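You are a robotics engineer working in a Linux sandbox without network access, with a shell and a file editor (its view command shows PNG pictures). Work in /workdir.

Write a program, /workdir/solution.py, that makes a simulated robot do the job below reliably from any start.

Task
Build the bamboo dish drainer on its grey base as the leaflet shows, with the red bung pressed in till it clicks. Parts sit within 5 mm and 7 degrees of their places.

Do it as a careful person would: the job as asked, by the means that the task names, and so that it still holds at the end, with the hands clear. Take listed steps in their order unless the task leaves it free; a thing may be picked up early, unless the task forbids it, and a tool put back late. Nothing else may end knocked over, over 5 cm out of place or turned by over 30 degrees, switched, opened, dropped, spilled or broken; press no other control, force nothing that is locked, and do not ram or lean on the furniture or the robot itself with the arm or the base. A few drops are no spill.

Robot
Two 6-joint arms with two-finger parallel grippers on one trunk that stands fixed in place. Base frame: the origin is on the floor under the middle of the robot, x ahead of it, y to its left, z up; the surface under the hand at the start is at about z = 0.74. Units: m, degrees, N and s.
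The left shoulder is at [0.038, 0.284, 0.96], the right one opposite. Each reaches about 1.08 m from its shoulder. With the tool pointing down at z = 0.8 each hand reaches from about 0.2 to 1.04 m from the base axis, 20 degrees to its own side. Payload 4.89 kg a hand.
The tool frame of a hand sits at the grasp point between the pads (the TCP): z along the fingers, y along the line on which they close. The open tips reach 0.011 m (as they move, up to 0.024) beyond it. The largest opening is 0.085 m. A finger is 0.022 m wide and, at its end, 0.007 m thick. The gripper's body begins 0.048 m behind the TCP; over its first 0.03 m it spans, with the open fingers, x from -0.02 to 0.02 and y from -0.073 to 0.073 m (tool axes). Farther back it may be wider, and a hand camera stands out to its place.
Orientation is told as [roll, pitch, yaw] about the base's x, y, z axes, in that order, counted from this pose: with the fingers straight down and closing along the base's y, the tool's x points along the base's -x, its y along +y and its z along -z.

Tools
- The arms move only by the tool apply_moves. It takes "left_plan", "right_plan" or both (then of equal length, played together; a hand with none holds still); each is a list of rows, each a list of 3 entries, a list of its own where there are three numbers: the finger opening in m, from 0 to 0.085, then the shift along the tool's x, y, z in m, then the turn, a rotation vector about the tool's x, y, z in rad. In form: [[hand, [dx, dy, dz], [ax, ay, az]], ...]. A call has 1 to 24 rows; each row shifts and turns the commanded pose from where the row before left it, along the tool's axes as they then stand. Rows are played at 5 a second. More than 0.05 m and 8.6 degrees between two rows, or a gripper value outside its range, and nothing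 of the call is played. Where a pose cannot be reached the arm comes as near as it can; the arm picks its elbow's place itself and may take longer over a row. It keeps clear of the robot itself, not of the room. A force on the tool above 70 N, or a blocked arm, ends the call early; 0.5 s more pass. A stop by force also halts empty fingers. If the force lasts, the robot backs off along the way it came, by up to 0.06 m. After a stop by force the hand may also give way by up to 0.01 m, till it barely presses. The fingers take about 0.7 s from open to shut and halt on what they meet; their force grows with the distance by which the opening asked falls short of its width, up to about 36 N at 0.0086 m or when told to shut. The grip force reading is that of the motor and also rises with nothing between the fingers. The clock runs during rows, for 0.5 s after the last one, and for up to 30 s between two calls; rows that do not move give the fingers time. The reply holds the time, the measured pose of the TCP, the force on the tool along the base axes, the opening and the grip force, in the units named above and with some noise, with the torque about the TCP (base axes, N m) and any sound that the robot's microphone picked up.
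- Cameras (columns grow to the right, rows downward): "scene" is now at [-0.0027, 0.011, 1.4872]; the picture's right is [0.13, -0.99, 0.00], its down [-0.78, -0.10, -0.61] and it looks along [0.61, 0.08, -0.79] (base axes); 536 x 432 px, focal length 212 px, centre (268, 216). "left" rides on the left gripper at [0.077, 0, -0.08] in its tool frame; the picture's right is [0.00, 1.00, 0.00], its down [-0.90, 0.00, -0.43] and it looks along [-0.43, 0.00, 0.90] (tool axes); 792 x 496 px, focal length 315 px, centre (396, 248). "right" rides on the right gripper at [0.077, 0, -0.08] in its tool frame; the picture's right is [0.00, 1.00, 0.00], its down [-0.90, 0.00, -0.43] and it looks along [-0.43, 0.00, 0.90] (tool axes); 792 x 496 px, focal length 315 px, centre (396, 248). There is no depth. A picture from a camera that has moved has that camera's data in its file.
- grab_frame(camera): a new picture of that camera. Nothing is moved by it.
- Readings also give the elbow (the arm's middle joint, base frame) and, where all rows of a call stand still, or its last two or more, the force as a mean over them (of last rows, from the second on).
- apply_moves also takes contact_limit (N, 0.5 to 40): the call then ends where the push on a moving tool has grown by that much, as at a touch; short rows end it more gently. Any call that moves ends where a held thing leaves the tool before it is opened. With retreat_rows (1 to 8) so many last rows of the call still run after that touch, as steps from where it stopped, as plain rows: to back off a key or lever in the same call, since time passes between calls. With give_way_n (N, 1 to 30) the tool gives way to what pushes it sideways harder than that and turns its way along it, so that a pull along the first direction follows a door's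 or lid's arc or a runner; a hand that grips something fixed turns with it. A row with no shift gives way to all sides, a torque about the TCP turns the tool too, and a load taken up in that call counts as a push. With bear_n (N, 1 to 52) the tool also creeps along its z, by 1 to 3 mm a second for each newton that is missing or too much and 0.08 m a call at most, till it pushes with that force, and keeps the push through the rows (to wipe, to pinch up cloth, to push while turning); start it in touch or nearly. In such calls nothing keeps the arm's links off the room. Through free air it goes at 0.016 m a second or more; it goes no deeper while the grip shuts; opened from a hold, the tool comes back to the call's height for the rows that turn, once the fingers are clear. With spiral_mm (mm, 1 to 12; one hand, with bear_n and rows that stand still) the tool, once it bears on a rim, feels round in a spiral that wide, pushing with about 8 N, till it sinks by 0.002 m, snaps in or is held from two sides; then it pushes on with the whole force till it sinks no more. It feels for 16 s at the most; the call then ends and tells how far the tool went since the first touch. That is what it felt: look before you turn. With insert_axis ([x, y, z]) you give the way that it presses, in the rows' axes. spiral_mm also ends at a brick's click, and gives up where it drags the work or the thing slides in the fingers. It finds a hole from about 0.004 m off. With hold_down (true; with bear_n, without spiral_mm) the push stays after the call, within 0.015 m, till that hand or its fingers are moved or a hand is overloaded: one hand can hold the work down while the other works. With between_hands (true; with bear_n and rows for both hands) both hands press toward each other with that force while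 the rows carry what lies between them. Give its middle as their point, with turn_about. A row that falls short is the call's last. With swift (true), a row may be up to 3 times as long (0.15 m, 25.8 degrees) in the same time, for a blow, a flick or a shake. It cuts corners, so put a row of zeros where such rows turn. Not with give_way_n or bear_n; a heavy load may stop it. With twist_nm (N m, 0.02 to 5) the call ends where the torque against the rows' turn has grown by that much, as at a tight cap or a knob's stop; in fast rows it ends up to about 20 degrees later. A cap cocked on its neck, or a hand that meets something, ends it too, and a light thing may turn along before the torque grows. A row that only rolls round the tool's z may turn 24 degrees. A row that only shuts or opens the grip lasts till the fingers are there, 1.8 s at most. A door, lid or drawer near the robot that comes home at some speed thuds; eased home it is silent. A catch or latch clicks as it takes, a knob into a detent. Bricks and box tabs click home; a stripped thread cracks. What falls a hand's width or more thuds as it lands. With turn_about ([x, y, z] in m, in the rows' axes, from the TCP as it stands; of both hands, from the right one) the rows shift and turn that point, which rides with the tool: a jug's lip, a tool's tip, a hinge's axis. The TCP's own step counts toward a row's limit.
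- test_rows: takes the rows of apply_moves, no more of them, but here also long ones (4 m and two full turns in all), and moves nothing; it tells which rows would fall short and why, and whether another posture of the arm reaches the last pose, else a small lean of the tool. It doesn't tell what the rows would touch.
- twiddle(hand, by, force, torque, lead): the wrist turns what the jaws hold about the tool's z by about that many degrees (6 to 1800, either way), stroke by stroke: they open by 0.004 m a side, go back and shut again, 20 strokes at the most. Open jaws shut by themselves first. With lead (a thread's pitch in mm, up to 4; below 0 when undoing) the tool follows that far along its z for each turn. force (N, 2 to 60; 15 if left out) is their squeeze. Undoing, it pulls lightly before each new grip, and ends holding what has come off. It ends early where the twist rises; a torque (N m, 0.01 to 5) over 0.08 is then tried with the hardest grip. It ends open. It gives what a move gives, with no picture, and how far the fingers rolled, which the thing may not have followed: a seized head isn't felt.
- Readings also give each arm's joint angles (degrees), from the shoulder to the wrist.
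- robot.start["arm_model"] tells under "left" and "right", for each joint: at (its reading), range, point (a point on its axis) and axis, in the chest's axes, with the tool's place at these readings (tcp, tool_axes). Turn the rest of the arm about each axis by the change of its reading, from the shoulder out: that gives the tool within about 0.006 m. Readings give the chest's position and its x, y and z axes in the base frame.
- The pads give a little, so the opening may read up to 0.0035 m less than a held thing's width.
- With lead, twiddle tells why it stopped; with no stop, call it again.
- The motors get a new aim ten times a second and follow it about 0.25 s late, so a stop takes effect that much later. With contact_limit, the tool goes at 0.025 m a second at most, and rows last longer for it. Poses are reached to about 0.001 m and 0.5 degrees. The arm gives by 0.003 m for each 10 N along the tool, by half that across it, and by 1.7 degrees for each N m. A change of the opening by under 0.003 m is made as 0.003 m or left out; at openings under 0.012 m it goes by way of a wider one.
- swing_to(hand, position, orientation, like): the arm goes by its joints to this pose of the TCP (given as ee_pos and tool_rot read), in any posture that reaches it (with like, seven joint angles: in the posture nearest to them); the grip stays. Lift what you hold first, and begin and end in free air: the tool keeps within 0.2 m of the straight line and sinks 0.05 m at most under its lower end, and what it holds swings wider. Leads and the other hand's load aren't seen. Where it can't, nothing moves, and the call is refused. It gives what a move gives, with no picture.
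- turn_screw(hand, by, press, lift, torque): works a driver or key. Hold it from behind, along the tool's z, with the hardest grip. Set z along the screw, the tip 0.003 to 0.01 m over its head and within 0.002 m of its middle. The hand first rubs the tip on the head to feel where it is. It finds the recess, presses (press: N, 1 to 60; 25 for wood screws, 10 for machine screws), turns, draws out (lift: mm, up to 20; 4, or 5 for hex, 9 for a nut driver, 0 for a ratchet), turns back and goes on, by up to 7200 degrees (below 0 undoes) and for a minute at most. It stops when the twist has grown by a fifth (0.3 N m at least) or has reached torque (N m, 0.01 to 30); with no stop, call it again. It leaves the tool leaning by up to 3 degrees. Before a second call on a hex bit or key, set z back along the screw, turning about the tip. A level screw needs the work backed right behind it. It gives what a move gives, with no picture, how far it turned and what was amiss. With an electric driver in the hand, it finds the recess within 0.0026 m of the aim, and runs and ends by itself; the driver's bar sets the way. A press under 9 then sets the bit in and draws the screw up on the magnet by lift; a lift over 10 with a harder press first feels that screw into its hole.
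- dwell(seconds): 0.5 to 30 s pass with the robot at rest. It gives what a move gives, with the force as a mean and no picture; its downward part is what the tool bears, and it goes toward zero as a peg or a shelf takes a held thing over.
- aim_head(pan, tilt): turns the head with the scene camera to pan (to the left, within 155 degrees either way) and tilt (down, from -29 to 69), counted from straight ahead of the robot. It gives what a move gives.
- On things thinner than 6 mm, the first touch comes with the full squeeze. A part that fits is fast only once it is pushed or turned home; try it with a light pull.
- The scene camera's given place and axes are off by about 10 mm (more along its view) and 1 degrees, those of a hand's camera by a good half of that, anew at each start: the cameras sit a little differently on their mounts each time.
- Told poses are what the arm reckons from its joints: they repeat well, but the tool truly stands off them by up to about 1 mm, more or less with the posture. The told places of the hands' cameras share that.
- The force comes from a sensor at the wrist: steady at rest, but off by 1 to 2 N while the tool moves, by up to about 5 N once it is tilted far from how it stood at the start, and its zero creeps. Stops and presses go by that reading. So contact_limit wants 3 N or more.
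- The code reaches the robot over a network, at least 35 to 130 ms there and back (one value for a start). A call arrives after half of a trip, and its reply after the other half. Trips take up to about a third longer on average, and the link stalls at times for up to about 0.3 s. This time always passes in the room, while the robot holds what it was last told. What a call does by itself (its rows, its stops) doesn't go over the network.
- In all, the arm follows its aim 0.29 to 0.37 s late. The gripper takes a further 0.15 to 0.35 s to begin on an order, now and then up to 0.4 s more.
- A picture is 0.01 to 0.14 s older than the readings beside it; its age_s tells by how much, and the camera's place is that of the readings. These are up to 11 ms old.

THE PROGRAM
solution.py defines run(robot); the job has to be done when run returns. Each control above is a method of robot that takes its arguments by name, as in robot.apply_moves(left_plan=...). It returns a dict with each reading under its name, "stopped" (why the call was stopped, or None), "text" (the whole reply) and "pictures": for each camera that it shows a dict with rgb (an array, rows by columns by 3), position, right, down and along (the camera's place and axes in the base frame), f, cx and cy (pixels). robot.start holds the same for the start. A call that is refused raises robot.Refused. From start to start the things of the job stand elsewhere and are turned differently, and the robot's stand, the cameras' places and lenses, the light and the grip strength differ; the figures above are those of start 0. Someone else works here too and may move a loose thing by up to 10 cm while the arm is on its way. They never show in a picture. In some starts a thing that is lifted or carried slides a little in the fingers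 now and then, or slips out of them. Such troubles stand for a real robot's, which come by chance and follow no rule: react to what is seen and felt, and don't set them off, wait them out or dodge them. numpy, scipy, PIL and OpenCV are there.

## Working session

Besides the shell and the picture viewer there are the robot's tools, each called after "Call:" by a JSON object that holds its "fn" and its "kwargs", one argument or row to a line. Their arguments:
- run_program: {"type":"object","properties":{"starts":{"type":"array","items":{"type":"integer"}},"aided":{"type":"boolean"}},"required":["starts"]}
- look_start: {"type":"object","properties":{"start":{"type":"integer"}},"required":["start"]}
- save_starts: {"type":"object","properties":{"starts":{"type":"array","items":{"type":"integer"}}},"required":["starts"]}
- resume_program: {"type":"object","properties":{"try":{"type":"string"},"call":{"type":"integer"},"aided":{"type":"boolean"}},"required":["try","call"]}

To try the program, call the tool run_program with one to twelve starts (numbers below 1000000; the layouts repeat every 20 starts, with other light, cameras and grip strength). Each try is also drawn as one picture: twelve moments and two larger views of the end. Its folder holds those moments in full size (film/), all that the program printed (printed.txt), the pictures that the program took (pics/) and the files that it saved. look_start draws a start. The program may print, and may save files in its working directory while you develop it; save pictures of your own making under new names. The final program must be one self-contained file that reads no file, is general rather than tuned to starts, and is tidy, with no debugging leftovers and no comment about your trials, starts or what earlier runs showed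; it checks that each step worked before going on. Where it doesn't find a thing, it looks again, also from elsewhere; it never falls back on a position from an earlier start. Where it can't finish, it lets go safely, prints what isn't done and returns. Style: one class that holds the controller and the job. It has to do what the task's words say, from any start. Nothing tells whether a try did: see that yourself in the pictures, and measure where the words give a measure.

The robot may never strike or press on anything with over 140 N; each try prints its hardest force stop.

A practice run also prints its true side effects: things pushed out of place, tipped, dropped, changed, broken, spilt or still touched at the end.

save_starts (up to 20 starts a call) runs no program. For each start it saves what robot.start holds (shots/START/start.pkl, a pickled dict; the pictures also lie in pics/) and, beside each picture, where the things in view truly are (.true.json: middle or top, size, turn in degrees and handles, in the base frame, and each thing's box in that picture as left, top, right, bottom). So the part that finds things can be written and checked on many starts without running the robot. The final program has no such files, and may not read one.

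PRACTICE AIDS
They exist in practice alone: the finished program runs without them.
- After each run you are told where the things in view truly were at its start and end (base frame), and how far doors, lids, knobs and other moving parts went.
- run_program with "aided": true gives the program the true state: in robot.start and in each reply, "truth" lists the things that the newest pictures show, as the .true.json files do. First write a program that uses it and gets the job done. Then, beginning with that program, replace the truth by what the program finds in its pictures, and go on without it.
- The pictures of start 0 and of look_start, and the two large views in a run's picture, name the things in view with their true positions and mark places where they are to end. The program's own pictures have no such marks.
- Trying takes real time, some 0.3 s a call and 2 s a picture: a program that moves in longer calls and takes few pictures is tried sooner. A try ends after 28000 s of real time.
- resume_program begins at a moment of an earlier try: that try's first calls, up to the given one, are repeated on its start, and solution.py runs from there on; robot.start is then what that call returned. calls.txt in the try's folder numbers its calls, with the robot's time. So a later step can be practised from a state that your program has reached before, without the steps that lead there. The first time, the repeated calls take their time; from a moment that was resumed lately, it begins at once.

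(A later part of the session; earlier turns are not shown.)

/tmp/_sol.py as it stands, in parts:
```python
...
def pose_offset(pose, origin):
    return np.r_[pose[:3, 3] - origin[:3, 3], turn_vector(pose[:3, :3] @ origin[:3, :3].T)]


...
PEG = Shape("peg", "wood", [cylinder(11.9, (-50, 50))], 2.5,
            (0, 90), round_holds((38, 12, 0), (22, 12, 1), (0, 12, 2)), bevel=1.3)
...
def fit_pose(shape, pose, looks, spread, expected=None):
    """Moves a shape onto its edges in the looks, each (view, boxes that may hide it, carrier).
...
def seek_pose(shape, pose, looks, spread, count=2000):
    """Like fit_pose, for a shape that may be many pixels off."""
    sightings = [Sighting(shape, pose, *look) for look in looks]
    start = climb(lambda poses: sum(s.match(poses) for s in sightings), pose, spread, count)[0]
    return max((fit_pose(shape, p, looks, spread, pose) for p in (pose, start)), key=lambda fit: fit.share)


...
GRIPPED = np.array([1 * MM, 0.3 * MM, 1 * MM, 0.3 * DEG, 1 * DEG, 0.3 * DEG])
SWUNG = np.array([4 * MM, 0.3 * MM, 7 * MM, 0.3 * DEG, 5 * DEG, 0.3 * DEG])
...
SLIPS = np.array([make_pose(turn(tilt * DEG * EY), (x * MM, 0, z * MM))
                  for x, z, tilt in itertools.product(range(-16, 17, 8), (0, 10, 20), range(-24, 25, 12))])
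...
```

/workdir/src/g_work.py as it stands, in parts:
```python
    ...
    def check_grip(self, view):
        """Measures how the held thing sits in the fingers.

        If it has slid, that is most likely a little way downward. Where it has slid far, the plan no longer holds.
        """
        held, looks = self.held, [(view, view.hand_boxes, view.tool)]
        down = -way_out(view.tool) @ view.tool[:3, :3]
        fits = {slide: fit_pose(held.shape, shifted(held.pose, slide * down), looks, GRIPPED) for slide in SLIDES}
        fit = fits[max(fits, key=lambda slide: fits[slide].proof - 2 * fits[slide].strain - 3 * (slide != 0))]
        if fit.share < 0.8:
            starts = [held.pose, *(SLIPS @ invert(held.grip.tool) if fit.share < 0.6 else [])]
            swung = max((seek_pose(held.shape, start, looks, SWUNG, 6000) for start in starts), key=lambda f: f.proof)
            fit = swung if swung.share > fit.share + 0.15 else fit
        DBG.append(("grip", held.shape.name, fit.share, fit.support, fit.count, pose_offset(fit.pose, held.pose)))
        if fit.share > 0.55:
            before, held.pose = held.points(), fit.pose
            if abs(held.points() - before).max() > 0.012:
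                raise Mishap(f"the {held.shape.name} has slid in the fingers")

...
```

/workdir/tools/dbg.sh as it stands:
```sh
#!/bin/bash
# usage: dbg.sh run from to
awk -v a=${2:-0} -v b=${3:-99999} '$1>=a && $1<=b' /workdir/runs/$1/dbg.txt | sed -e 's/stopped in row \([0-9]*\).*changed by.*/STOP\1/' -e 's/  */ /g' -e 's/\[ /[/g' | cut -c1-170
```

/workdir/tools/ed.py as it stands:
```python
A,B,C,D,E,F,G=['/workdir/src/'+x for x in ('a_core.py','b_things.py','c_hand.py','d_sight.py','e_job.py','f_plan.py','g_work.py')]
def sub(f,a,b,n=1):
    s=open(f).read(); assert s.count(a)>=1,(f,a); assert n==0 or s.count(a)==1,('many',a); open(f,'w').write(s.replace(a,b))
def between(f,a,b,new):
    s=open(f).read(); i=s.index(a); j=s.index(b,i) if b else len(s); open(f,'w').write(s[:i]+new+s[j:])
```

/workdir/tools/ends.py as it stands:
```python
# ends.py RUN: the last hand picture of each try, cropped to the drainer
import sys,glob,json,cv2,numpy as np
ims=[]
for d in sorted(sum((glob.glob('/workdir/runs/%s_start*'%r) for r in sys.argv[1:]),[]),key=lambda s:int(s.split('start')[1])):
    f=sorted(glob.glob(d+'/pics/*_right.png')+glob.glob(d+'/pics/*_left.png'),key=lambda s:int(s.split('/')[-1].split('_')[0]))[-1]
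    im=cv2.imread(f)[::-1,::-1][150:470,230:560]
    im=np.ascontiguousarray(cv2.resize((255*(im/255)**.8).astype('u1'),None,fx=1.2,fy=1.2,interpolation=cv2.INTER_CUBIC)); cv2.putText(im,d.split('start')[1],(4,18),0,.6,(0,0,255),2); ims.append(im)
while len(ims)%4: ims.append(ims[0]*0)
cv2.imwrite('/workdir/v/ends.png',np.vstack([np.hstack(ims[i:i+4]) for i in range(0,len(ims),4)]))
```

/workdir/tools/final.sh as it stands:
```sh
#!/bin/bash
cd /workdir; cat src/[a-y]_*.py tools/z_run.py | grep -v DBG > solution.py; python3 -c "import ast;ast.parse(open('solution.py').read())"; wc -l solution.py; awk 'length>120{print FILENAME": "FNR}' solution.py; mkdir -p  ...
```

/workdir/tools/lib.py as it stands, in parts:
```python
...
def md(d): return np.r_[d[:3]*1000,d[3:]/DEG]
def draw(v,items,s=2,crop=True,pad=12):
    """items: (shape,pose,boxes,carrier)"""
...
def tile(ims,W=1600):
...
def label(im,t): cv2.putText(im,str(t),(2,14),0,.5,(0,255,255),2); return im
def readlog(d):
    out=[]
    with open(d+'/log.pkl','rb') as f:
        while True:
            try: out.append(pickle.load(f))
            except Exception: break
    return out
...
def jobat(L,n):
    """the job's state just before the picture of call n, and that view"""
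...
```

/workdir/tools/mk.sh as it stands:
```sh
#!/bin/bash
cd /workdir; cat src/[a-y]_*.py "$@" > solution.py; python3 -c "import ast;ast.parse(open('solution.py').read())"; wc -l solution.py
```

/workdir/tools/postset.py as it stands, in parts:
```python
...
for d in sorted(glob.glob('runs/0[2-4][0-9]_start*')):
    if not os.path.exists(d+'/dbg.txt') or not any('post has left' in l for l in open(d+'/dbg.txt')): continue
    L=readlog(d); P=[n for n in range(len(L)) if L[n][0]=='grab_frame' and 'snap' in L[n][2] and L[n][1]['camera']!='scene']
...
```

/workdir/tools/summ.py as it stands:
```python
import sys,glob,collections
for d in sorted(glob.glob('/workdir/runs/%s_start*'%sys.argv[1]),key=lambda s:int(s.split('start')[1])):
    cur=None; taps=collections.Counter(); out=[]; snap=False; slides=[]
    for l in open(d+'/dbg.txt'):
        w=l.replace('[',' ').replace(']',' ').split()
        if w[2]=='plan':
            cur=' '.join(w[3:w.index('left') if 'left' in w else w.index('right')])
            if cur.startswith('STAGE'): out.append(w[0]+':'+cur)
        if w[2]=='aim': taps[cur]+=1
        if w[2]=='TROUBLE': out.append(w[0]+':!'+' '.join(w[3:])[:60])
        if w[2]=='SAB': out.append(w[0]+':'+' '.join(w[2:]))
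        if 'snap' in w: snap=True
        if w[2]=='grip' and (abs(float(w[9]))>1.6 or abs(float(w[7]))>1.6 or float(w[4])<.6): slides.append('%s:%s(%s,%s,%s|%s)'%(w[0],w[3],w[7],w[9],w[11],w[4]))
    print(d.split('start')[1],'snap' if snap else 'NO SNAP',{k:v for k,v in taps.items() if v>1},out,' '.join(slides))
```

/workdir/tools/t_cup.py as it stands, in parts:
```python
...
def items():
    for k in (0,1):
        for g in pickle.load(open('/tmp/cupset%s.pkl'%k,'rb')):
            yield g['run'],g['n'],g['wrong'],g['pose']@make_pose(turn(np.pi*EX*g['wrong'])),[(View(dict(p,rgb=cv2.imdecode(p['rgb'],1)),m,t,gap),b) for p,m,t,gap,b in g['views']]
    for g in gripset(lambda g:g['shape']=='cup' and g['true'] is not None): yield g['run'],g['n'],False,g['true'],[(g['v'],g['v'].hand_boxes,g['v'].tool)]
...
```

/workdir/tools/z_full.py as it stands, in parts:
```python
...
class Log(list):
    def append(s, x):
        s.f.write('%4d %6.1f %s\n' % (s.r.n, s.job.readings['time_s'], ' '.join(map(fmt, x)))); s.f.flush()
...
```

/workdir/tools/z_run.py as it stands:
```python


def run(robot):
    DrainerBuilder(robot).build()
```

```bash
cd /workdir && export OMP_NUM_THREADS=1; tools/dbg.sh 045_start4029 283 345 | grep -v "review \(rail\|foot\|base\|rack\|bung\|mat\|cup\|post\)\|review peg 0.[789]\|review peg 1" | cut -c1-150; cat > /tmp/c7.py <<'EOF'
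exec(open('/workdir/tools/lib.py').read())
L=readlog('runs/045_start4029'); ims=[]; nominal=jobat(L,293)[0].held.pose
for n in (293,295):
    job,v=jobat(L,n); f=fit_pose(PEG,nominal,[(v,v.hand_boxes,v.tool)],GRIPPED); print(n,f.share,f.count,md(pose_offset(f.pose,nominal)))
    ims.append(label(draw(v,[(PEG,nominal,v.hand_boxes,v.tool)],s=2,pad=70),n))
cv2.imwrite('v/c.png',tile(ims,900))
EOF
python3 /tmp/c7.py
```

```text
 283 532.1 plan far peg 5 right c1.5 w12 open [26, 26] at [558.87 -310.64 799.4 ] | lean 0 roll 30 | lean 0 roll 63
 293 549.6 grip peg 0.59 0.41 68 [-31.69 0.58 6.82 -0.3 -26.35 -0.08]
 293 549.6 TROUBLE the peg has slid in the fingers
 295 555.2 grip peg 0.87 0.80 69 [33.09 -0.62 -9.63 0.31 24.9 0.08]
 304 572.9 peg 0.98 249 [525.75 -30.64 769.28][-0.12 0.93 -0.34]
 304 572.9 plan STAGE peg right c3.7 w12 open [0, 26] at [1.39 -0.04 49.29] | lean 5 roll 80 | lean 1 roll -85
 308 585.6 grip peg 1.00 1.00 69 [-0.22 -0.01 0.25 0.02 -0.01 0. ]
 309 588.9 press 3 [-0.12 -0.05 2.43 0.23 -0.02 -0.18] [0.7, 0.8, 0.5] STOP9
 312 592.1 plan far peg 5 right c6.0 w12 open [26, 26] at [525.75 -30.64 769.28] | lean 40 roll -89 | lean 30 roll 20
 322 612.6 grip peg 0.96 0.72 81 [-0.24 0.07 0.33 -0.09 -0.29 0.05]
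 322 612.6 aim [0. 0. 0.]
 323 617.4 press 7 [1.1 0.32 0.06 -0.04 -0.12 -0.12] [1.2, 3.3, 2.2] STOP15
 326 620.7 plan near peg 1 right c0.0 w12 open [26, 26] at [354.46 13.04 790.53] | lean 0 roll -3 | lean 0 roll 5
 335 632.8 grip peg 0.81 0.76 69 [0.03 -0.07 0.05 0.05 -0.23 0. ]
 335 632.8 aim [0. 0. 0.]
 336 637.5 press 7 [0.41 -0.19 0.28 0.14 -0. -0.07] [0.5, 0.8, 1.3] STOP15
 339 640.8 plan near peg 2 right c0.0 w12 open [26, 26] at [563.14 -360.4 799.48] | lean 0 roll 5 | lean 0 roll 22
293 0.4148046051913999 69 [-0.05  0.14 -0.27 -0.09 -0.11 -0.  ]
295 0.8424876964932003 67 [-0.22 -0.06 -0.33  0.03 -0.39  0.  ]
```

View /workdir/v/c.png

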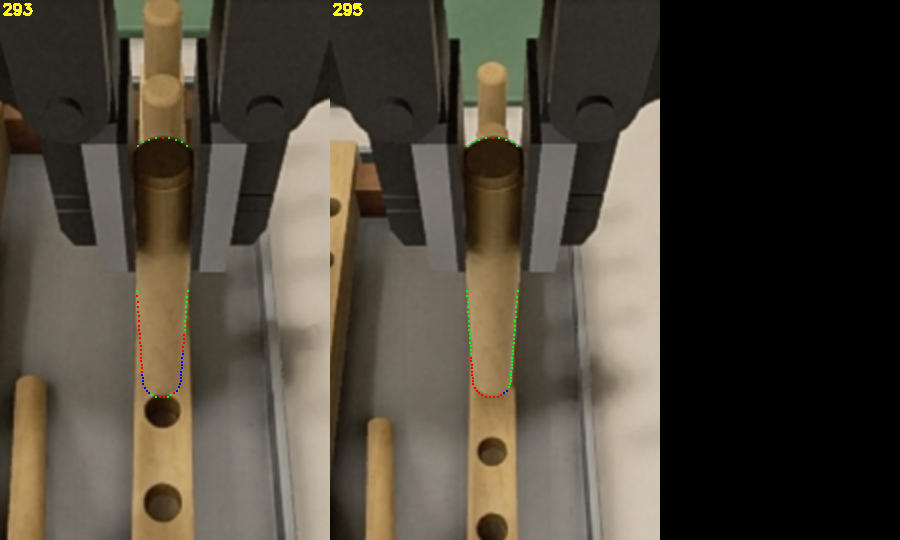

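```bash
cd /workdir && export OMP_NUM_THREADS=1; python3 - <<'EOF'
import glob,numpy as np
for r in ('040','041','044','045'):
    S={}
    for f in glob.glob('runs/%s_start*/dbg.txt'%r):
        for l in open(f):
            w=l.split()
            if w[2]=='grip': S.setdefault(w[3],[]).append(float(w[4]))
    print(r,{k:(len(v),np.percentile(v,[0,2,10,50]).round(2).tolist()) for k,v in S.items() if k in('peg','post','bung')})
EOF
cat > /tmp/c8.py <<'EOF'
exec(open('/workdir/tools/lib.py').read())
out=[]
for d in sorted(glob.glob('runs/04[0145]_start*'))[int(sys.argv[1])::2]:
    if not os.path.exists(d+'/dbg.txt'): continue
    ns=[int(l.split()[0]) for l in open(d+'/dbg.txt') if l.split()[2]=='grip' and l.split()[3] in('peg','bung') and float(l.split()[4])<(.7 if l.split()[3]=='peg' else .62)]
    if not ns: continue
    L=readlog(d)
    for n in ns[:3]:
        job,v=jobat(L,n); h=job.held; looks=[(v,v.hand_boxes,v.tool)]
        f=fit_pose(h.shape,h.pose,looks,GRIPPED); s=max((seek_pose(h.shape,st,looks,SWUNG,6000) for st in SLIPS@h.pose),key=lambda f:f.proof)
        print(d[5:].replace('_start','s'),n,h.shape.name,'%.2f -> %.2f sup %.2f n%d'%(f.share,s.share,s.support,s.count),md(pose_offset(s.pose,h.pose))[[0,2,4]].round())
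EOF
(python3 /tmp/c8.py 0 > /tmp/g0.txt 2>&1 & python3 /tmp/c8.py 1 > /tmp/g1.txt 2>&1; wait); cat /tmp/g0.txt /tmp/g1.txt | sort -k3,3 -k6,6 | cut -c1-100
```

```text
040 {'bung': (30, [0.61, 0.65, 0.69, 0.84]), 'peg': (124, [0.66, 0.69, 0.76, 0.83]), 'post': (24, [0.84, 0.84, 0.85, 0.88])}
041 {'bung': (19, [0.58, 0.59, 0.67, 0.77]), 'peg': (122, [0.67, 0.73, 0.78, 0.84]), 'post': (24, [0.84, 0.85, 0.87, 0.9])}
044 {'bung': (14, [0.48, 0.5, 0.56, 0.78]), 'peg': (60, [0.73, 0.74, 0.77, 0.84]), 'post': (12, [0.85, 0.85, 0.85, 0.9])}
045 {'bung': (13, [0.58, 0.59, 0.65, 0.84]), 'peg': (83, [0.59, 0.73, 0.79, 0.84]), 'post': (58, [0.69, 0.73, 0.8, 0.9])}
045s4026 85 bung 0.58 -> 0.57 sup 0.37 n131 [ 3. -5.  6.]
041s3041 96 bung 0.58 -> 0.60 sup 0.39 n139 [-1.  1. -1.]
044s4007 50 bung 0.57 -> 0.63 sup 0.41 n124 [-3.  3.  4.]
044s4007 72 bung 0.48 -> 0.63 sup 0.57 n122 [-3.  5.  2.]
044s4007 86 bung 0.56 -> 0.69 sup 0.59 n81 [-2.  1. -1.]
040s3112 71 bung 0.36 -> 0.75 sup 0.64 n148 [-1.  1.  6.]
041s3047 72 bung 0.45 -> 0.85 sup 0.79 n123 [-1.  1. -8.]
045s4029 293 peg 0.41 -> 0.60 sup 0.45 n111 [ 18. -29.   1.]
041s3041 244 peg 0.67 -> 0.69 sup 0.51 n74 [2. 1. 5.]
040s3112 267 peg 0.64 -> 0.72 sup 0.39 n85 [ 0. 23.  1.]
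040s3031 190 peg 0.68 -> 0.73 sup 0.58 n73 [0. 5. 7.]
040s3089 192 peg 0.68 -> 0.75 sup 0.59 n75 [-1.  8. 10.]
```

```bash
cd /workdir && export OMP_NUM_THREADS=1; cat > /tmp/e8.py <<'EOF'
exec(open('tools/ed.py').read())
sub(G, "fit = swung if swung.share > fit.share + 0.15 else fit", "fit = swung if swung.share > max(fit.share, 0.5) + 0.15 else fit")
EOF
python3 /tmp/e8.py; python3 - <<'EOF'
import glob,collections,os
C=collections.Counter(); n=0
for d in sorted(glob.glob('runs/0[2-4][0-9]_start*')):
    if not os.path.exists(d+'/printed.txt'): continue
    t=open(d+'/printed.txt').read()
    if 'built' not in t and 'Not in place' not in t: continue
    n+=1; sab=collections.Counter(l.split()[3] for l in open(d+'/dbg.txt') if ' SAB ' in l) if os.path.exists(d+'/dbg.txt') else collections.Counter()
    c=collections.Counter(l.split()[2] for l in t.splitlines() if 'has left the fingers' in l); C+=c-sab
print(n,C)
EOF
sed -i "s/^GROUPS = .*/GROUPS = (('foot', 'rail'), ('post',))/; s/^SALT = .*/SALT = 3/" tools/z_sab.py; tools/mk.sh tools/z_dev.py tools/z_sab.py tools/z_full.py
```

```text
101 Counter({'rail': 8, 'foot': 7, 'cup': 2})
1940 solution.py
```

```bash
cd /workdir && sed -i "s/^GROUPS = .*/GROUPS = (('foot',), ('rail',), ('post', 'cup'))/" tools/z_sab.py; tools/mk.sh tools/z_dev.py tools/z_sab.py tools/z_full.py; cp -r src finals/src_046
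```

```text
1940 solution.py
```

Call:
{"fn": "run_program", "kwargs": {
  "starts": [4031,4033,4035,4036,4037,4039,4042,4046]
}}

```text
start 4031: the program ran to its end; ended at 698 s after 353 calls; force stops 0; side effects: none; picture: runs/046_start4031/film.png
truly, at the start (base frame, m): notched drainer foot middle [0.628, 0.34, 0.76], turned -94.0 degrees; drilled drainer rail middle [0.655, 0.442, 0.761], turned -4.0 degrees; notched drainer foot middle [0.624, 0.288, 0.76], turned -94.0 degrees; drilled drainer rail middle [0.651, 0.391, 0.761], turned -4.0 degrees; plate peg middle [0.748, -0.285, 0.799], turned -86.0 degrees; plate peg middle [0.751, -0.335, 0.799], turned -86.0 degrees; plate peg middle [0.697, -0.238, 0.799], turned -86.0 degrees; plate peg middle [0.7, -0.288, 0.799], turned -86.0 degrees; plate peg middle [0.704, -0.338, 0.799], turned -86.0 degrees; tall glass post middle [0.745, -0.235, 0.823], turned -86.0 degrees; plate peg middle [0.707, -0.388, 0.799], turned -86.0 degrees; plate peg middle [0.649, -0.242, 0.799], turned -86.0 degrees; plate peg middle [0.652, -0.292, 0.799], turned -86.0 degrees; plate peg middle [0.656, -0.341, 0.799], turned -86.0 degrees; plate peg middle [0.659, -0.391, 0.799], turned -86.0 degrees; tall glass post middle [0.755, -0.385, 0.823], turned -86.0 degrees
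truly, at the end (base frame, m): notched drainer foot middle [0.68, -0.061, 0.758], turned -90.0 degrees; drilled drainer rail middle [0.638, 0.043, 0.763], turned -90.0 degrees; notched drainer foot middle [0.68, 0.149, 0.758], turned -90.0 degrees; drilled drainer rail middle [0.722, 0.044, 0.763], turned -90.0 degrees; plate peg middle [0.638, 0.028, 0.81], turned 11.0 degrees; plate peg middle [0.638, -0.005, 0.81], turned -4.0 degrees; plate peg middle [0.721, -0.004, 0.81], turned -35.0 degrees; plate peg middle [0.638, 0.123, 0.81], turned -49.0 degrees; plate peg middle [0.638, 0.091, 0.81], turned -19.0 degrees; tall glass post middle [0.721, -0.036, 0.834], turned -81.0 degrees; plate peg middle [0.638, 0.059, 0.81], turned -17.0 degrees; plate peg middle [0.722, 0.124, 0.81], turned -72.0 degrees; plate peg middle [0.722, 0.092, 0.81], turned -25.0 degrees; plate peg middle [0.721, 0.06, 0.81], turned -17.0 degrees; plate peg middle [0.722, 0.028, 0.81], turned -18.0 degrees; tall glass post middle [0.638, -0.037, 0.834], turned -52.0 degrees
The bung has clicked home.
Trouble: the foot has left the fingers
Trouble: the rail has left the fingers
Trouble: the cup has left the fingers
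The drainer is built.
calls 353 t 698.3

start 4033: the program ran to its end; ended at 687 s after 362 calls; force stops 0; side effects: none; picture: runs/046_start4033/film.png
truly, at the start (base frame, m): notched drainer foot middle [0.63, 0.417, 0.76], turned -90.0 degrees; drilled drainer rail middle [0.65, 0.521, 0.761], turned 0.0 degrees; notched drainer foot middle [0.63, 0.365, 0.76], turned -90.0 degrees; drilled drainer rail middle [0.65, 0.469, 0.761], turned 0.0 degrees; plate peg middle [0.747, -0.193, 0.799], turned -87.0 degrees; plate peg middle [0.75, -0.243, 0.799], turned -87.0 degrees; plate peg middle [0.697, -0.145, 0.799], turned -87.0 degrees; plate peg middle [0.7, -0.195, 0.799], turned -87.0 degrees; plate peg middle [0.702, -0.245, 0.799], turned -87.0 degrees; tall glass post middle [0.745, -0.143, 0.823], turned -87.0 degrees; plate peg middle [0.704, -0.295, 0.799], turned -87.0 degrees; plate peg middle [0.649, -0.147, 0.799], turned -87.0 degrees; plate peg middle [0.652, -0.197, 0.799], turned -87.0 degrees; plate peg middle [0.654, -0.247, 0.799], turned -87.0 degrees; plate peg middle [0.656, -0.297, 0.799], turned -87.0 degrees; tall glass post middle [0.752, -0.293, 0.823], turned -87.0 degrees
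truly, at the end (base frame, m): notched drainer foot middle [0.68, 0.249, 0.758], turned -90.0 degrees; drilled drainer rail middle [0.722, 0.144, 0.763], turned -90.0 degrees; notched drainer foot middle [0.68, 0.039, 0.758], turned -90.0 degrees; drilled drainer rail middle [0.638, 0.144, 0.763], turned -90.0 degrees; plate peg middle [0.638, 0.128, 0.81], turned -83.0 degrees; plate peg middle [0.638, 0.096, 0.81], turned -72.0 degrees; plate peg middle [0.721, 0.096, 0.81], turned -45.0 degrees; plate peg middle [0.638, 0.224, 0.81], turned -47.0 degrees; plate peg middle [0.639, 0.192, 0.81], turned -37.0 degrees; tall glass post middle [0.721, 0.064, 0.834], turned -69.0 degrees; plate peg middle [0.638, 0.16, 0.81], turned -29.0 degrees; plate peg middle [0.722, 0.224, 0.81], turned -56.0 degrees; plate peg middle [0.722, 0.192, 0.81], turned -49.0 degrees; plate peg middle [0.721, 0.16, 0.81], turned -31.0 degrees; plate peg middle [0.722, 0.128, 0.81], turned -29.0 degrees; tall glass post middle [0.638, 0.064, 0.834], turned -59.0 degrees
The bung has clicked home.
Trouble: the foot has left the fingers
Trouble: the rail has left the fingers
Trouble: the cup has left the fingers
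The drainer is built.
calls 362 t 687.1

start 4035: the program ran to its end; ended at 708 s after 373 calls; force stops 0; side effects: none; picture: runs/046_start4035/film.png
truly, at the start (base frame, m): notched drainer foot middle [0.53, 0.367, 0.76], turned -90.0 degrees; drilled drainer rail middle [0.55, 0.471, 0.761], turned 0.0 degrees; notched drainer foot middle [0.523, 0.292, 0.76], turned 81.0 degrees; drilled drainer rail middle [0.55, 0.419, 0.761], turned 0.0 degrees; plate peg middle [0.634, -0.239, 0.799], turned -87.0 degrees; plate peg middle [0.637, -0.289, 0.799], turned -87.0 degrees; plate peg middle [0.583, -0.192, 0.799], turned -87.0 degrees; plate peg middle [0.586, -0.242, 0.799], turned -87.0 degrees; plate peg middle [0.589, -0.292, 0.799], turned -87.0 degrees; tall glass post middle [0.631, -0.189, 0.823], turned -87.0 degrees; plate peg middle [0.592, -0.342, 0.799], turned -87.0 degrees; plate peg middle [0.535, -0.195, 0.799], turned -87.0 degrees; plate peg middle [0.538, -0.245, 0.799], turned -87.0 degrees; plate peg middle [0.541, -0.295, 0.799], turned -87.0 degrees; plate peg middle [0.544, -0.345, 0.799], turned -87.0 degrees; tall glass post middle [0.64, -0.339, 0.823], turned -87.0 degrees
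truly, at the end (base frame, m): notched drainer foot middle [0.581, -0.012, 0.758], turned -90.0 degrees; drilled drainer rail middle [0.622, 0.093, 0.763], turned 90.0 degrees; notched drainer foot middle [0.58, 0.198, 0.758], turned 90.0 degrees; drilled drainer rail middle [0.538, 0.094, 0.763], turned -90.0 degrees; plate peg middle [0.538, 0.078, 0.81], turned 14.0 degrees; plate peg middle [0.538, 0.046, 0.81], turned 11.0 degrees; plate peg middle [0.622, 0.045, 0.81], turned -54.0 degrees; plate peg middle [0.538, 0.174, 0.81], turned -41.0 degrees; plate peg middle [0.538, 0.141, 0.81], turned -21.0 degrees; tall glass post middle [0.623, 0.013, 0.834], turned -58.0 degrees; plate peg middle [0.538, 0.11, 0.81], turned -24.0 degrees; plate peg middle [0.622, 0.173, 0.81], turned -62.0 degrees; plate peg middle [0.622, 0.141, 0.81], turned -55.0 degrees; plate peg middle [0.622, 0.109, 0.81], turned -20.0 degrees; plate peg middle [0.622, 0.077, 0.81], turned -18.0 degrees; tall glass post middle [0.538, 0.014, 0.834], turned -50.0 degrees
The bung has clicked home.
Trouble: the foot has left the fingers
Trouble: the rail has left the fingers
Trouble: the rail has left the fingers
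Trouble: the cup has left the fingers
The drainer is built.
calls 373 t 708.5

start 4036: the program ran to its end; ended at 636 s after 339 calls; force stops 0; side effects: none; picture: runs/046_start4036/film.png
truly, at the start (base frame, m): notched drainer foot middle [0.526, 0.416, 0.76], turned -95.0 degrees; drilled drainer rail middle [0.555, 0.518, 0.761], turned -5.0 degrees; notched drainer foot middle [0.521, 0.364, 0.76], turned -95.0 degrees; drilled drainer rail middle [0.55, 0.466, 0.761], turned -5.0 degrees; plate peg middle [0.64, -0.2, 0.799], turned -81.0 degrees; plate peg middle [0.647, -0.249, 0.799], turned -81.0 degrees; plate peg middle [0.584, -0.158, 0.799], turned -81.0 degrees; plate peg middle [0.592, -0.207, 0.799], turned -81.0 degrees; plate peg middle [0.6, -0.257, 0.799], turned -81.0 degrees; tall glass post middle [0.632, -0.15, 0.823], turned -81.0 degrees; plate peg middle [0.608, -0.306, 0.799], turned -81.0 degrees; plate peg middle [0.537, -0.166, 0.799], turned -81.0 degrees; plate peg middle [0.545, -0.215, 0.799], turned -81.0 degrees; plate peg middle [0.553, -0.264, 0.799], turned -81.0 degrees; plate peg middle [0.561, -0.314, 0.799], turned -81.0 degrees; tall glass post middle [0.655, -0.299, 0.823], turned -81.0 degrees
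truly, at the end (base frame, m): notched drainer foot middle [0.58, 0.039, 0.758], turned -90.0 degrees; drilled drainer rail middle [0.539, 0.144, 0.763], turned -90.0 degrees; notched drainer foot middle [0.581, 0.249, 0.758], turned -90.0 degrees; drilled drainer rail middle [0.623, 0.144, 0.763], turned 90.0 degrees; plate peg middle [0.539, 0.128, 0.81], turned 7.0 degrees; plate peg middle [0.539, 0.096, 0.81], turned 7.0 degrees; plate peg middle [0.622, 0.096, 0.81], turned -28.0 degrees; plate peg middle [0.539, 0.224, 0.81], turned -45.0 degrees; plate peg middle [0.54, 0.192, 0.81], turned -27.0 degrees; tall glass post middle [0.622, 0.064, 0.834], turned -58.0 degrees; plate peg middle [0.539, 0.16, 0.81], turned -24.0 degrees; plate peg middle [0.623, 0.224, 0.81], turned -61.0 degrees; plate peg middle [0.622, 0.192, 0.81], turned -31.0 degrees; plate peg middle [0.623, 0.16, 0.81], turned -42.0 degrees; plate peg middle [0.622, 0.128, 0.81], turned -35.0 degrees; tall glass post middle [0.539, 0.064, 0.834], turned -48.0 degrees
The bung has clicked home.
Trouble: the foot has left the fingers
Trouble: the rail has left the fingers
Trouble: the post has left the fingers
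The drainer is built.
calls 339 t 636.4

start 4037: the program ran to its end; ended at 713 s after 369 calls; force stops 0; side effects: none; picture: runs/046_start4037/film.png
truly, at the start (base frame, m): notched drainer foot middle [0.68, 0.417, 0.76], turned -90.0 degrees; drilled drainer rail middle [0.7, 0.521, 0.761], turned 0.0 degrees; notched drainer foot middle [0.699, 0.582, 0.749], turned 88.0 degrees; drilled drainer rail middle [0.7, 0.469, 0.761], turned 0.0 degrees; plate peg middle [0.805, -0.202, 0.799], turned -90.0 degrees; plate peg middle [0.805, -0.252, 0.799], turned -90.0 degrees; plate peg middle [0.757, -0.152, 0.799], turned -90.0 degrees; plate peg middle [0.757, -0.202, 0.799], turned -90.0 degrees; plate peg middle [0.757, -0.252, 0.799], turned -90.0 degrees; tall glass post middle [0.805, -0.152, 0.823], turned -90.0 degrees; plate peg middle [0.757, -0.302, 0.799], turned -90.0 degrees; plate peg middle [0.709, -0.152, 0.799], turned -90.0 degrees; plate peg middle [0.709, -0.202, 0.799], turned -90.0 degrees; plate peg middle [0.709, -0.252, 0.799], turned -90.0 degrees; plate peg middle [0.709, -0.302, 0.799], turned -90.0 degrees; tall glass post middle [0.805, -0.302, 0.823], turned -90.0 degrees
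truly, at the end (base frame, m): notched drainer foot middle [0.73, 0.249, 0.758], turned -90.0 degrees; drilled drainer rail middle [0.688, 0.143, 0.763], turned 90.0 degrees; notched drainer foot middle [0.73, 0.039, 0.758], turned 90.0 degrees; drilled drainer rail middle [0.772, 0.143, 0.763], turned -90.0 degrees; plate peg middle [0.688, 0.127, 0.81], turned -76.0 degrees; plate peg middle [0.688, 0.095, 0.81], turned -75.0 degrees; plate peg middle [0.772, 0.095, 0.81], turned -54.0 degrees; plate peg middle [0.689, 0.223, 0.81], turned -58.0 degrees; plate peg middle [0.688, 0.191, 0.81], turned -34.0 degrees; tall glass post middle [0.772, 0.063, 0.834], turned -94.0 degrees; plate peg middle [0.688, 0.159, 0.81], turned -32.0 degrees; plate peg middle [0.771, 0.223, 0.81], turned -67.0 degrees; plate peg middle [0.772, 0.191, 0.81], turned -37.0 degrees; plate peg middle [0.772, 0.159, 0.81], turned -45.0 degrees; plate peg middle [0.771, 0.127, 0.81], turned -29.0 degrees; tall glass post middle [0.688, 0.063, 0.834], turned -40.0 degrees
The bung has clicked home.
Trouble: the foot has left the fingers
Trouble: the rail has left the fingers
Trouble: the post has left the fingers
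The drainer is built.
calls 369 t 712.9

start 4039: the program ran to its end; ended at 779 s after 394 calls; force stops 0; side effects: none; picture: runs/046_start4039/film.png
truly, at the start (base frame, m): notched drainer foot middle [0.53, 0.417, 0.76], turned -90.0 degrees; drilled drainer rail middle [0.555, 0.55, 0.761], turned 159.0 degrees; notched drainer foot middle [0.54, 0.354, 0.76], turned 77.0 degrees; drilled drainer rail middle [0.55, 0.469, 0.761], turned 0.0 degrees; plate peg middle [0.633, -0.181, 0.799], turned -87.0 degrees; plate peg middle [0.635, -0.231, 0.799], turned -87.0 degrees; plate peg middle [0.582, -0.133, 0.799], turned -87.0 degrees; plate peg middle [0.585, -0.183, 0.799], turned -87.0 degrees; plate peg middle [0.587, -0.233, 0.799], turned -87.0 degrees; tall glass post middle [0.63, -0.131, 0.823], turned -87.0 degrees; plate peg middle [0.59, -0.283, 0.799], turned -87.0 degrees; plate peg middle [0.535, -0.135, 0.799], turned -87.0 degrees; plate peg middle [0.537, -0.185, 0.799], turned -87.0 degrees; plate peg middle [0.539, -0.235, 0.799], turned -87.0 degrees; plate peg middle [0.542, -0.285, 0.799], turned -87.0 degrees; tall glass post middle [0.638, -0.281, 0.823], turned -87.0 degrees
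truly, at the end (base frame, m): notched drainer foot middle [0.579, 0.038, 0.758], turned -90.0 degrees; drilled drainer rail middle [0.537, 0.144, 0.763], turned 90.0 degrees; notched drainer foot middle [0.58, 0.248, 0.758], turned 90.0 degrees; drilled drainer rail middle [0.621, 0.143, 0.763], turned -90.0 degrees; plate peg middle [0.537, 0.128, 0.81], turned -75.0 degrees; plate peg middle [0.537, 0.096, 0.81], turned -74.0 degrees; plate peg middle [0.621, 0.095, 0.81], turned -47.0 degrees; plate peg middle [0.537, 0.224, 0.81], turned -55.0 degrees; plate peg middle [0.537, 0.192, 0.81], turned -39.0 degrees; tall glass post middle [0.621, 0.063, 0.834], turned -85.0 degrees; plate peg middle [0.537, 0.16, 0.81], turned -27.0 degrees; plate peg middle [0.621, 0.223, 0.81], turned -82.0 degrees; plate peg middle [0.621, 0.191, 0.81], turned -43.0 degrees; plate peg middle [0.621, 0.159, 0.81], turned -27.0 degrees; plate peg middle [0.621, 0.127, 0.81], turned -35.0 degrees; tall glass post middle [0.537, 0.064, 0.834], turned -57.0 degrees
The bung has clicked home.
Trouble: the foot has left the fingers
Trouble: the foot has left the fingers
Trouble: the rail has left the fingers
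Trouble: the rail is no longer where it was
Trouble: the post has left the fingers
The drainer is built.
calls 394 t 779.1

start 4042: the program ran to its end; ended at 866 s after 423 calls; force stops 0; side effects: none; picture: runs/046_start4042/film.png
truly, at the start (base frame, m): notched drainer foot middle [0.53, 0.417, 0.76], turned -90.0 degrees; drilled drainer rail middle [0.55, 0.521, 0.761], turned 0.0 degrees; notched drainer foot middle [0.53, 0.365, 0.76], turned -90.0 degrees; drilled drainer rail middle [0.55, 0.469, 0.761], turned 0.0 degrees; plate peg middle [0.637, -0.207, 0.799], turned -91.0 degrees; plate peg middle [0.636, -0.257, 0.799], turned -91.0 degrees; plate peg middle [0.589, -0.157, 0.799], turned -91.0 degrees; plate peg middle [0.589, -0.207, 0.799], turned -91.0 degrees; plate peg middle [0.588, -0.257, 0.799], turned -91.0 degrees; tall glass post middle [0.637, -0.157, 0.823], turned -91.0 degrees; plate peg middle [0.588, -0.307, 0.799], turned -91.0 degrees; plate peg middle [0.541, -0.156, 0.799], turned -91.0 degrees; plate peg middle [0.541, -0.206, 0.799], turned -91.0 degrees; plate peg middle [0.54, -0.256, 0.799], turned -91.0 degrees; plate peg middle [0.54, -0.306, 0.799], turned -91.0 degrees; tall glass post middle [0.636, -0.307, 0.823], turned -91.0 degrees
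truly, at the end (base frame, m): notched drainer foot middle [0.58, 0.248, 0.758], turned -90.0 degrees; drilled drainer rail middle [0.538, 0.142, 0.763], turned 90.0 degrees; notched drainer foot middle [0.58, 0.038, 0.758], turned -90.0 degrees; drilled drainer rail middle [0.622, 0.143, 0.763], turned -90.0 degrees; plate peg middle [0.537, 0.095, 0.81], turned -71.0 degrees; plate peg middle [0.537, 0.126, 0.81], turned -67.0 degrees; plate peg middle [0.537, 0.158, 0.81], turned -47.0 degrees; plate peg middle [0.537, 0.19, 0.81], turned -39.0 degrees; plate peg middle [0.537, 0.222, 0.81], turned -46.0 degrees; tall glass post middle [0.537, 0.062, 0.834], turned -100.0 degrees; plate peg middle [0.622, 0.094, 0.81], turned -30.0 degrees; plate peg middle [0.622, 0.126, 0.81], turned -60.0 degrees; plate peg middle [0.622, 0.159, 0.81], turned -41.0 degrees; plate peg middle [0.622, 0.19, 0.81], turned -31.0 degrees; plate peg middle [0.622, 0.222, 0.81], turned -38.0 degrees; tall glass post middle [0.622, 0.062, 0.834], turned -56.0 degrees
The bung has clicked home.
Trouble: the foot is no longer where it was
Trouble: the foot has left the fingers
Trouble: the rail has left the fingers
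Trouble: the rail is no longer where it was
Trouble: the rail is no longer where it was
Trouble: the post has left the fingers
The drainer is built.
calls 423 t 866.0

start 4046: the program ran to its end; ended at 744 s after 371 calls; force stops 0; side effects: none; picture: runs/046_start4046/film.png
truly, at the start (base frame, m): notched drainer foot middle [0.678, 0.32, 0.76], turned -93.0 degrees; drilled drainer rail middle [0.703, 0.423, 0.761], turned -3.0 degrees; notched drainer foot middle [0.693, 0.259, 0.76], turned -107.0 degrees; drilled drainer rail middle [0.701, 0.371, 0.761], turned -3.0 degrees; plate peg middle [0.802, -0.292, 0.799], turned -93.0 degrees; plate peg middle [0.8, -0.342, 0.799], turned -93.0 degrees; plate peg middle [0.757, -0.24, 0.799], turned -93.0 degrees; plate peg middle [0.754, -0.29, 0.799], turned -93.0 degrees; plate peg middle [0.752, -0.34, 0.799], turned -93.0 degrees; tall glass post middle [0.805, -0.242, 0.823], turned -93.0 degrees; plate peg middle [0.749, -0.389, 0.799], turned -93.0 degrees; plate peg middle [0.709, -0.237, 0.799], turned -93.0 degrees; plate peg middle [0.706, -0.287, 0.799], turned -93.0 degrees; plate peg middle [0.704, -0.337, 0.799], turned -93.0 degrees; plate peg middle [0.701, -0.387, 0.799], turned -93.0 degrees; tall glass post middle [0.797, -0.392, 0.823], turned -93.0 degrees
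truly, at the end (base frame, m): notched drainer foot middle [0.73, 0.149, 0.758], turned -90.0 degrees; drilled drainer rail middle [0.689, 0.044, 0.763], turned 90.0 degrees; notched drainer foot middle [0.731, -0.061, 0.758], turned -90.0 degrees; drilled drainer rail middle [0.773, 0.044, 0.763], turned -90.0 degrees; plate peg middle [0.689, -0.004, 0.81], turned -87.0 degrees; plate peg middle [0.689, 0.028, 0.81], turned -71.0 degrees; plate peg middle [0.688, 0.06, 0.81], turned -30.0 degrees; plate peg middle [0.688, 0.092, 0.81], turned -32.0 degrees; plate peg middle [0.688, 0.124, 0.81], turned -60.0 degrees; tall glass post middle [0.689, -0.036, 0.834], turned -21.0 degrees; plate peg middle [0.773, 0.028, 0.81], turned -36.0 degrees; plate peg middle [0.773, 0.06, 0.81], turned -32.0 degrees; plate peg middle [0.773, 0.092, 0.81], turned -27.0 degrees; plate peg middle [0.773, 0.124, 0.81], turned -53.0 degrees; tall glass post middle [0.773, -0.036, 0.834], turned -67.0 degrees; steel cutlery pot middle [0.76, -0.122, 0.793], turned -155.0 degrees
The bung has clicked home.
Trouble: the foot has left the fingers
Trouble: the rail has left the fingers
Trouble: the post has left the fingers
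The drainer is built.
calls 371 t 743.8
```

```bash
cd /workdir; python3 tools/ends.py 046; python3 tools/summ.py 046 | sed 's/ has left the fingers/ left/g; s/ is no longer where it was/ gone/g; s/SAB \([a-z]*\) [^'"'"']*/SAB/g' | cut -c1-330; for r in 4039 4042; do grep -B1 "no longer" runs/046_start$r/dbg.txt | grep review | cut -c1-120; done; grep -h " post [01]\.[0-9]* [0-9]* \[" runs/046_*/dbg.txt | awk '$1>100' | cut -c1-100
```

```text
4031 snap {} ['78:SAB', '80:!the foot left', '125:SAB', '127:!the rail left', '315:SAB', '317:!the cup left'] 336:cup(-0.08,0.47,0.28|0.57)
4033 snap {} ['65:SAB', '67:!the foot left', '123:SAB', '125:!the rail left', '312:SAB', '314:!the cup left', '324:STAGE cup'] 112:rail(-0.43,3.62,-0.39|1.00)
4035 snap {'bung': 2} ['68:SAB', '70:!the foot left', '112:!the rail left', '142:SAB', '144:!the rail left', '336:SAB', '338:!the cup left'] 359:cup(-0.13,-1.9,0.25|0.70)
4036 snap {} ['65:SAB', '67:!the foot left', '96:SAB', '98:!the rail left', '291:SAB', '293:!the post left'] 
4037 snap {} ['71:STAGE foot', '78:SAB', '80:!the foot left', '109:SAB', '111:!the rail left', '134:STAGE rail', '308:SAB', '310:!the post left'] 
4039 snap {'near peg 2': 2} ['65:SAB', '67:!the foot left', '85:!the foot left', '128:SAB', '130:!the rail left', '141:STAGE rail', '144:!the rail gone', '154:STAGE rail', '346:SAB', '348:!the post left'] 
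4042 snap {'near rail': 2} ['74:!the foot gone', '91:SAB', '93:!the foot left', '138:SAB', '140:!the rail left', '178:STAGE rail', '181:!the rail gone', '196:!the rail gone', '374:SAB', '376:!the post left'] 
4046 snap {} ['78:SAB', '80:!the foot left', '123:SAB', '125:!the rail left', '135:STAGE rail', '322:SAB', '324:!the post left'] 
 144  310.8 review rail 0.51 0.19 247 [ 0.43 -0.05 -0.07  0.    0.03 -0.08]
  74  171.5 review foot 0.31 0.04 250 [ 0.11  2.62 -0.   -0.05 -0.04  0.32]
 181  401.5 review rail 0.50 0.24 288 [ 2.02  0.19 -0.02  0.01  0.   -0.22]
 196  438.4 review rail 0.87 0.43 444 [-1.98 -1.    0.78 -0.24 -0.19  0.25]
 303  572.7 post 0.95 345 [574.2  -43.57 820.78][0. 0. 1.]
 320  626.1 post 0.96 330 [ 804.58 -152.06  822.38][ 0. -0.  1.]
 358  711.3 post 0.87 327 [620.93  63.23 834.77][-0. -0.  1.]
 387  801.3 post 0.96 330 [ 636.34 -156.7   823.03][ 0. -0.  1.]
 335  673.1 post 0.98 329 [ 805.   -245.56  822.38][ 0.01 -0.06  1.  ]
```

View /workdir/v/ends.png

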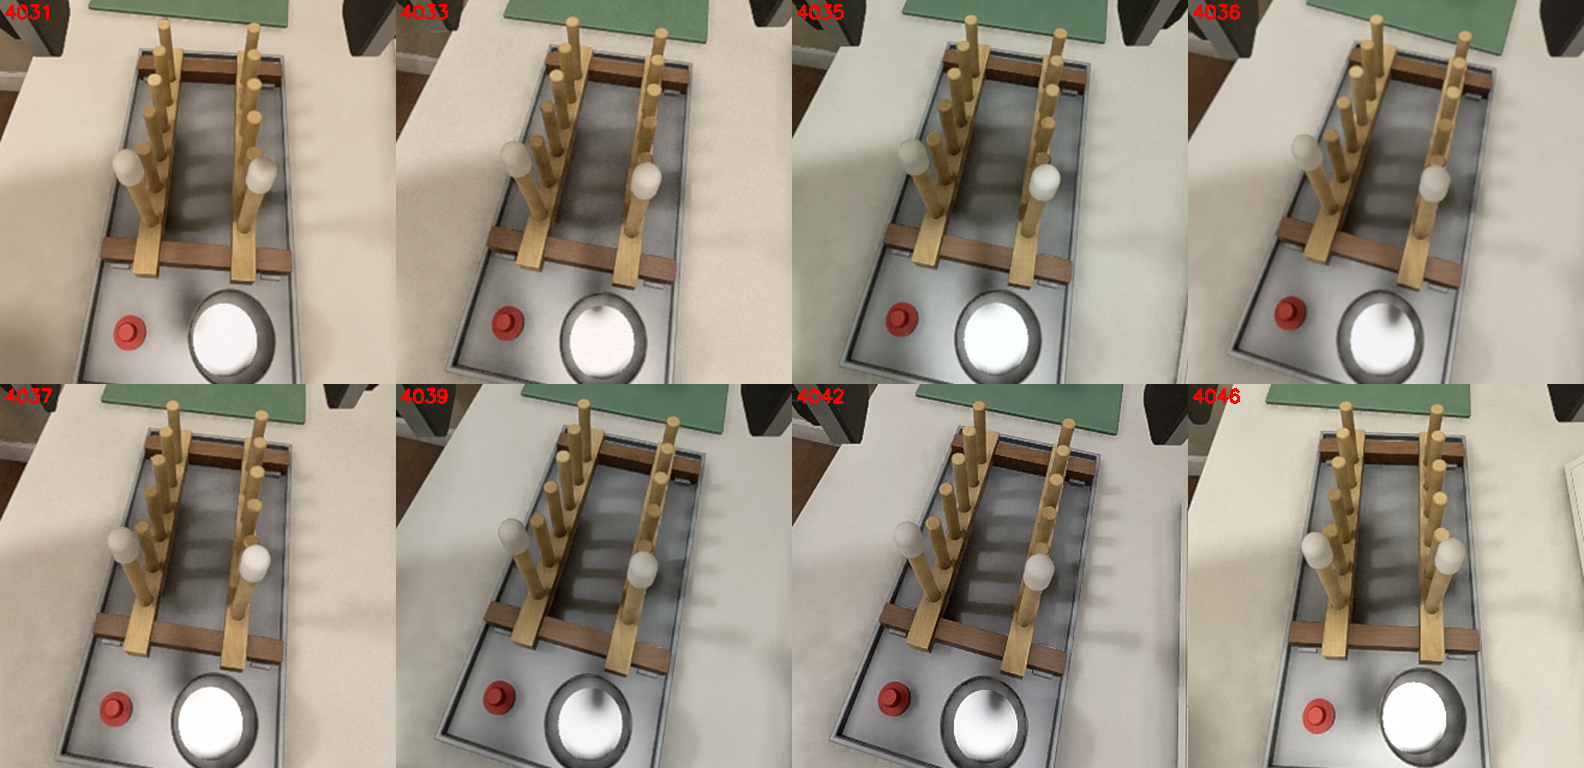

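```bash
cd /workdir && tools/final.sh && rm -rf finals/src_047 && cp -r src finals/src_047 && python3 - <<'EOF'
import ast,re,collections
s=open('solution.py').read(); words=collections.Counter(re.findall(r'\w+',s)); t=ast.parse(s)
names=[n.name for n in ast.walk(t) if isinstance(n,ast.FunctionDef)]+[x.id for n in t.body if isinstance(n,ast.Assign) for tg in n.targets for x in ast.walk(tg) if isinstance(x,ast.Name)]
print('unused',[n for n in names if words[n]<2], 'leftovers',re.findall(r'DBG|pickle|open\(|truth|SAB',s))
exec(compile(s,'solution.py','exec'),{})
EOF
ls runs | grep -c "start60[0-9][0-9]"
```

```text
1862 solution.py
unused ['run'] leftovers ['open(']
0
```

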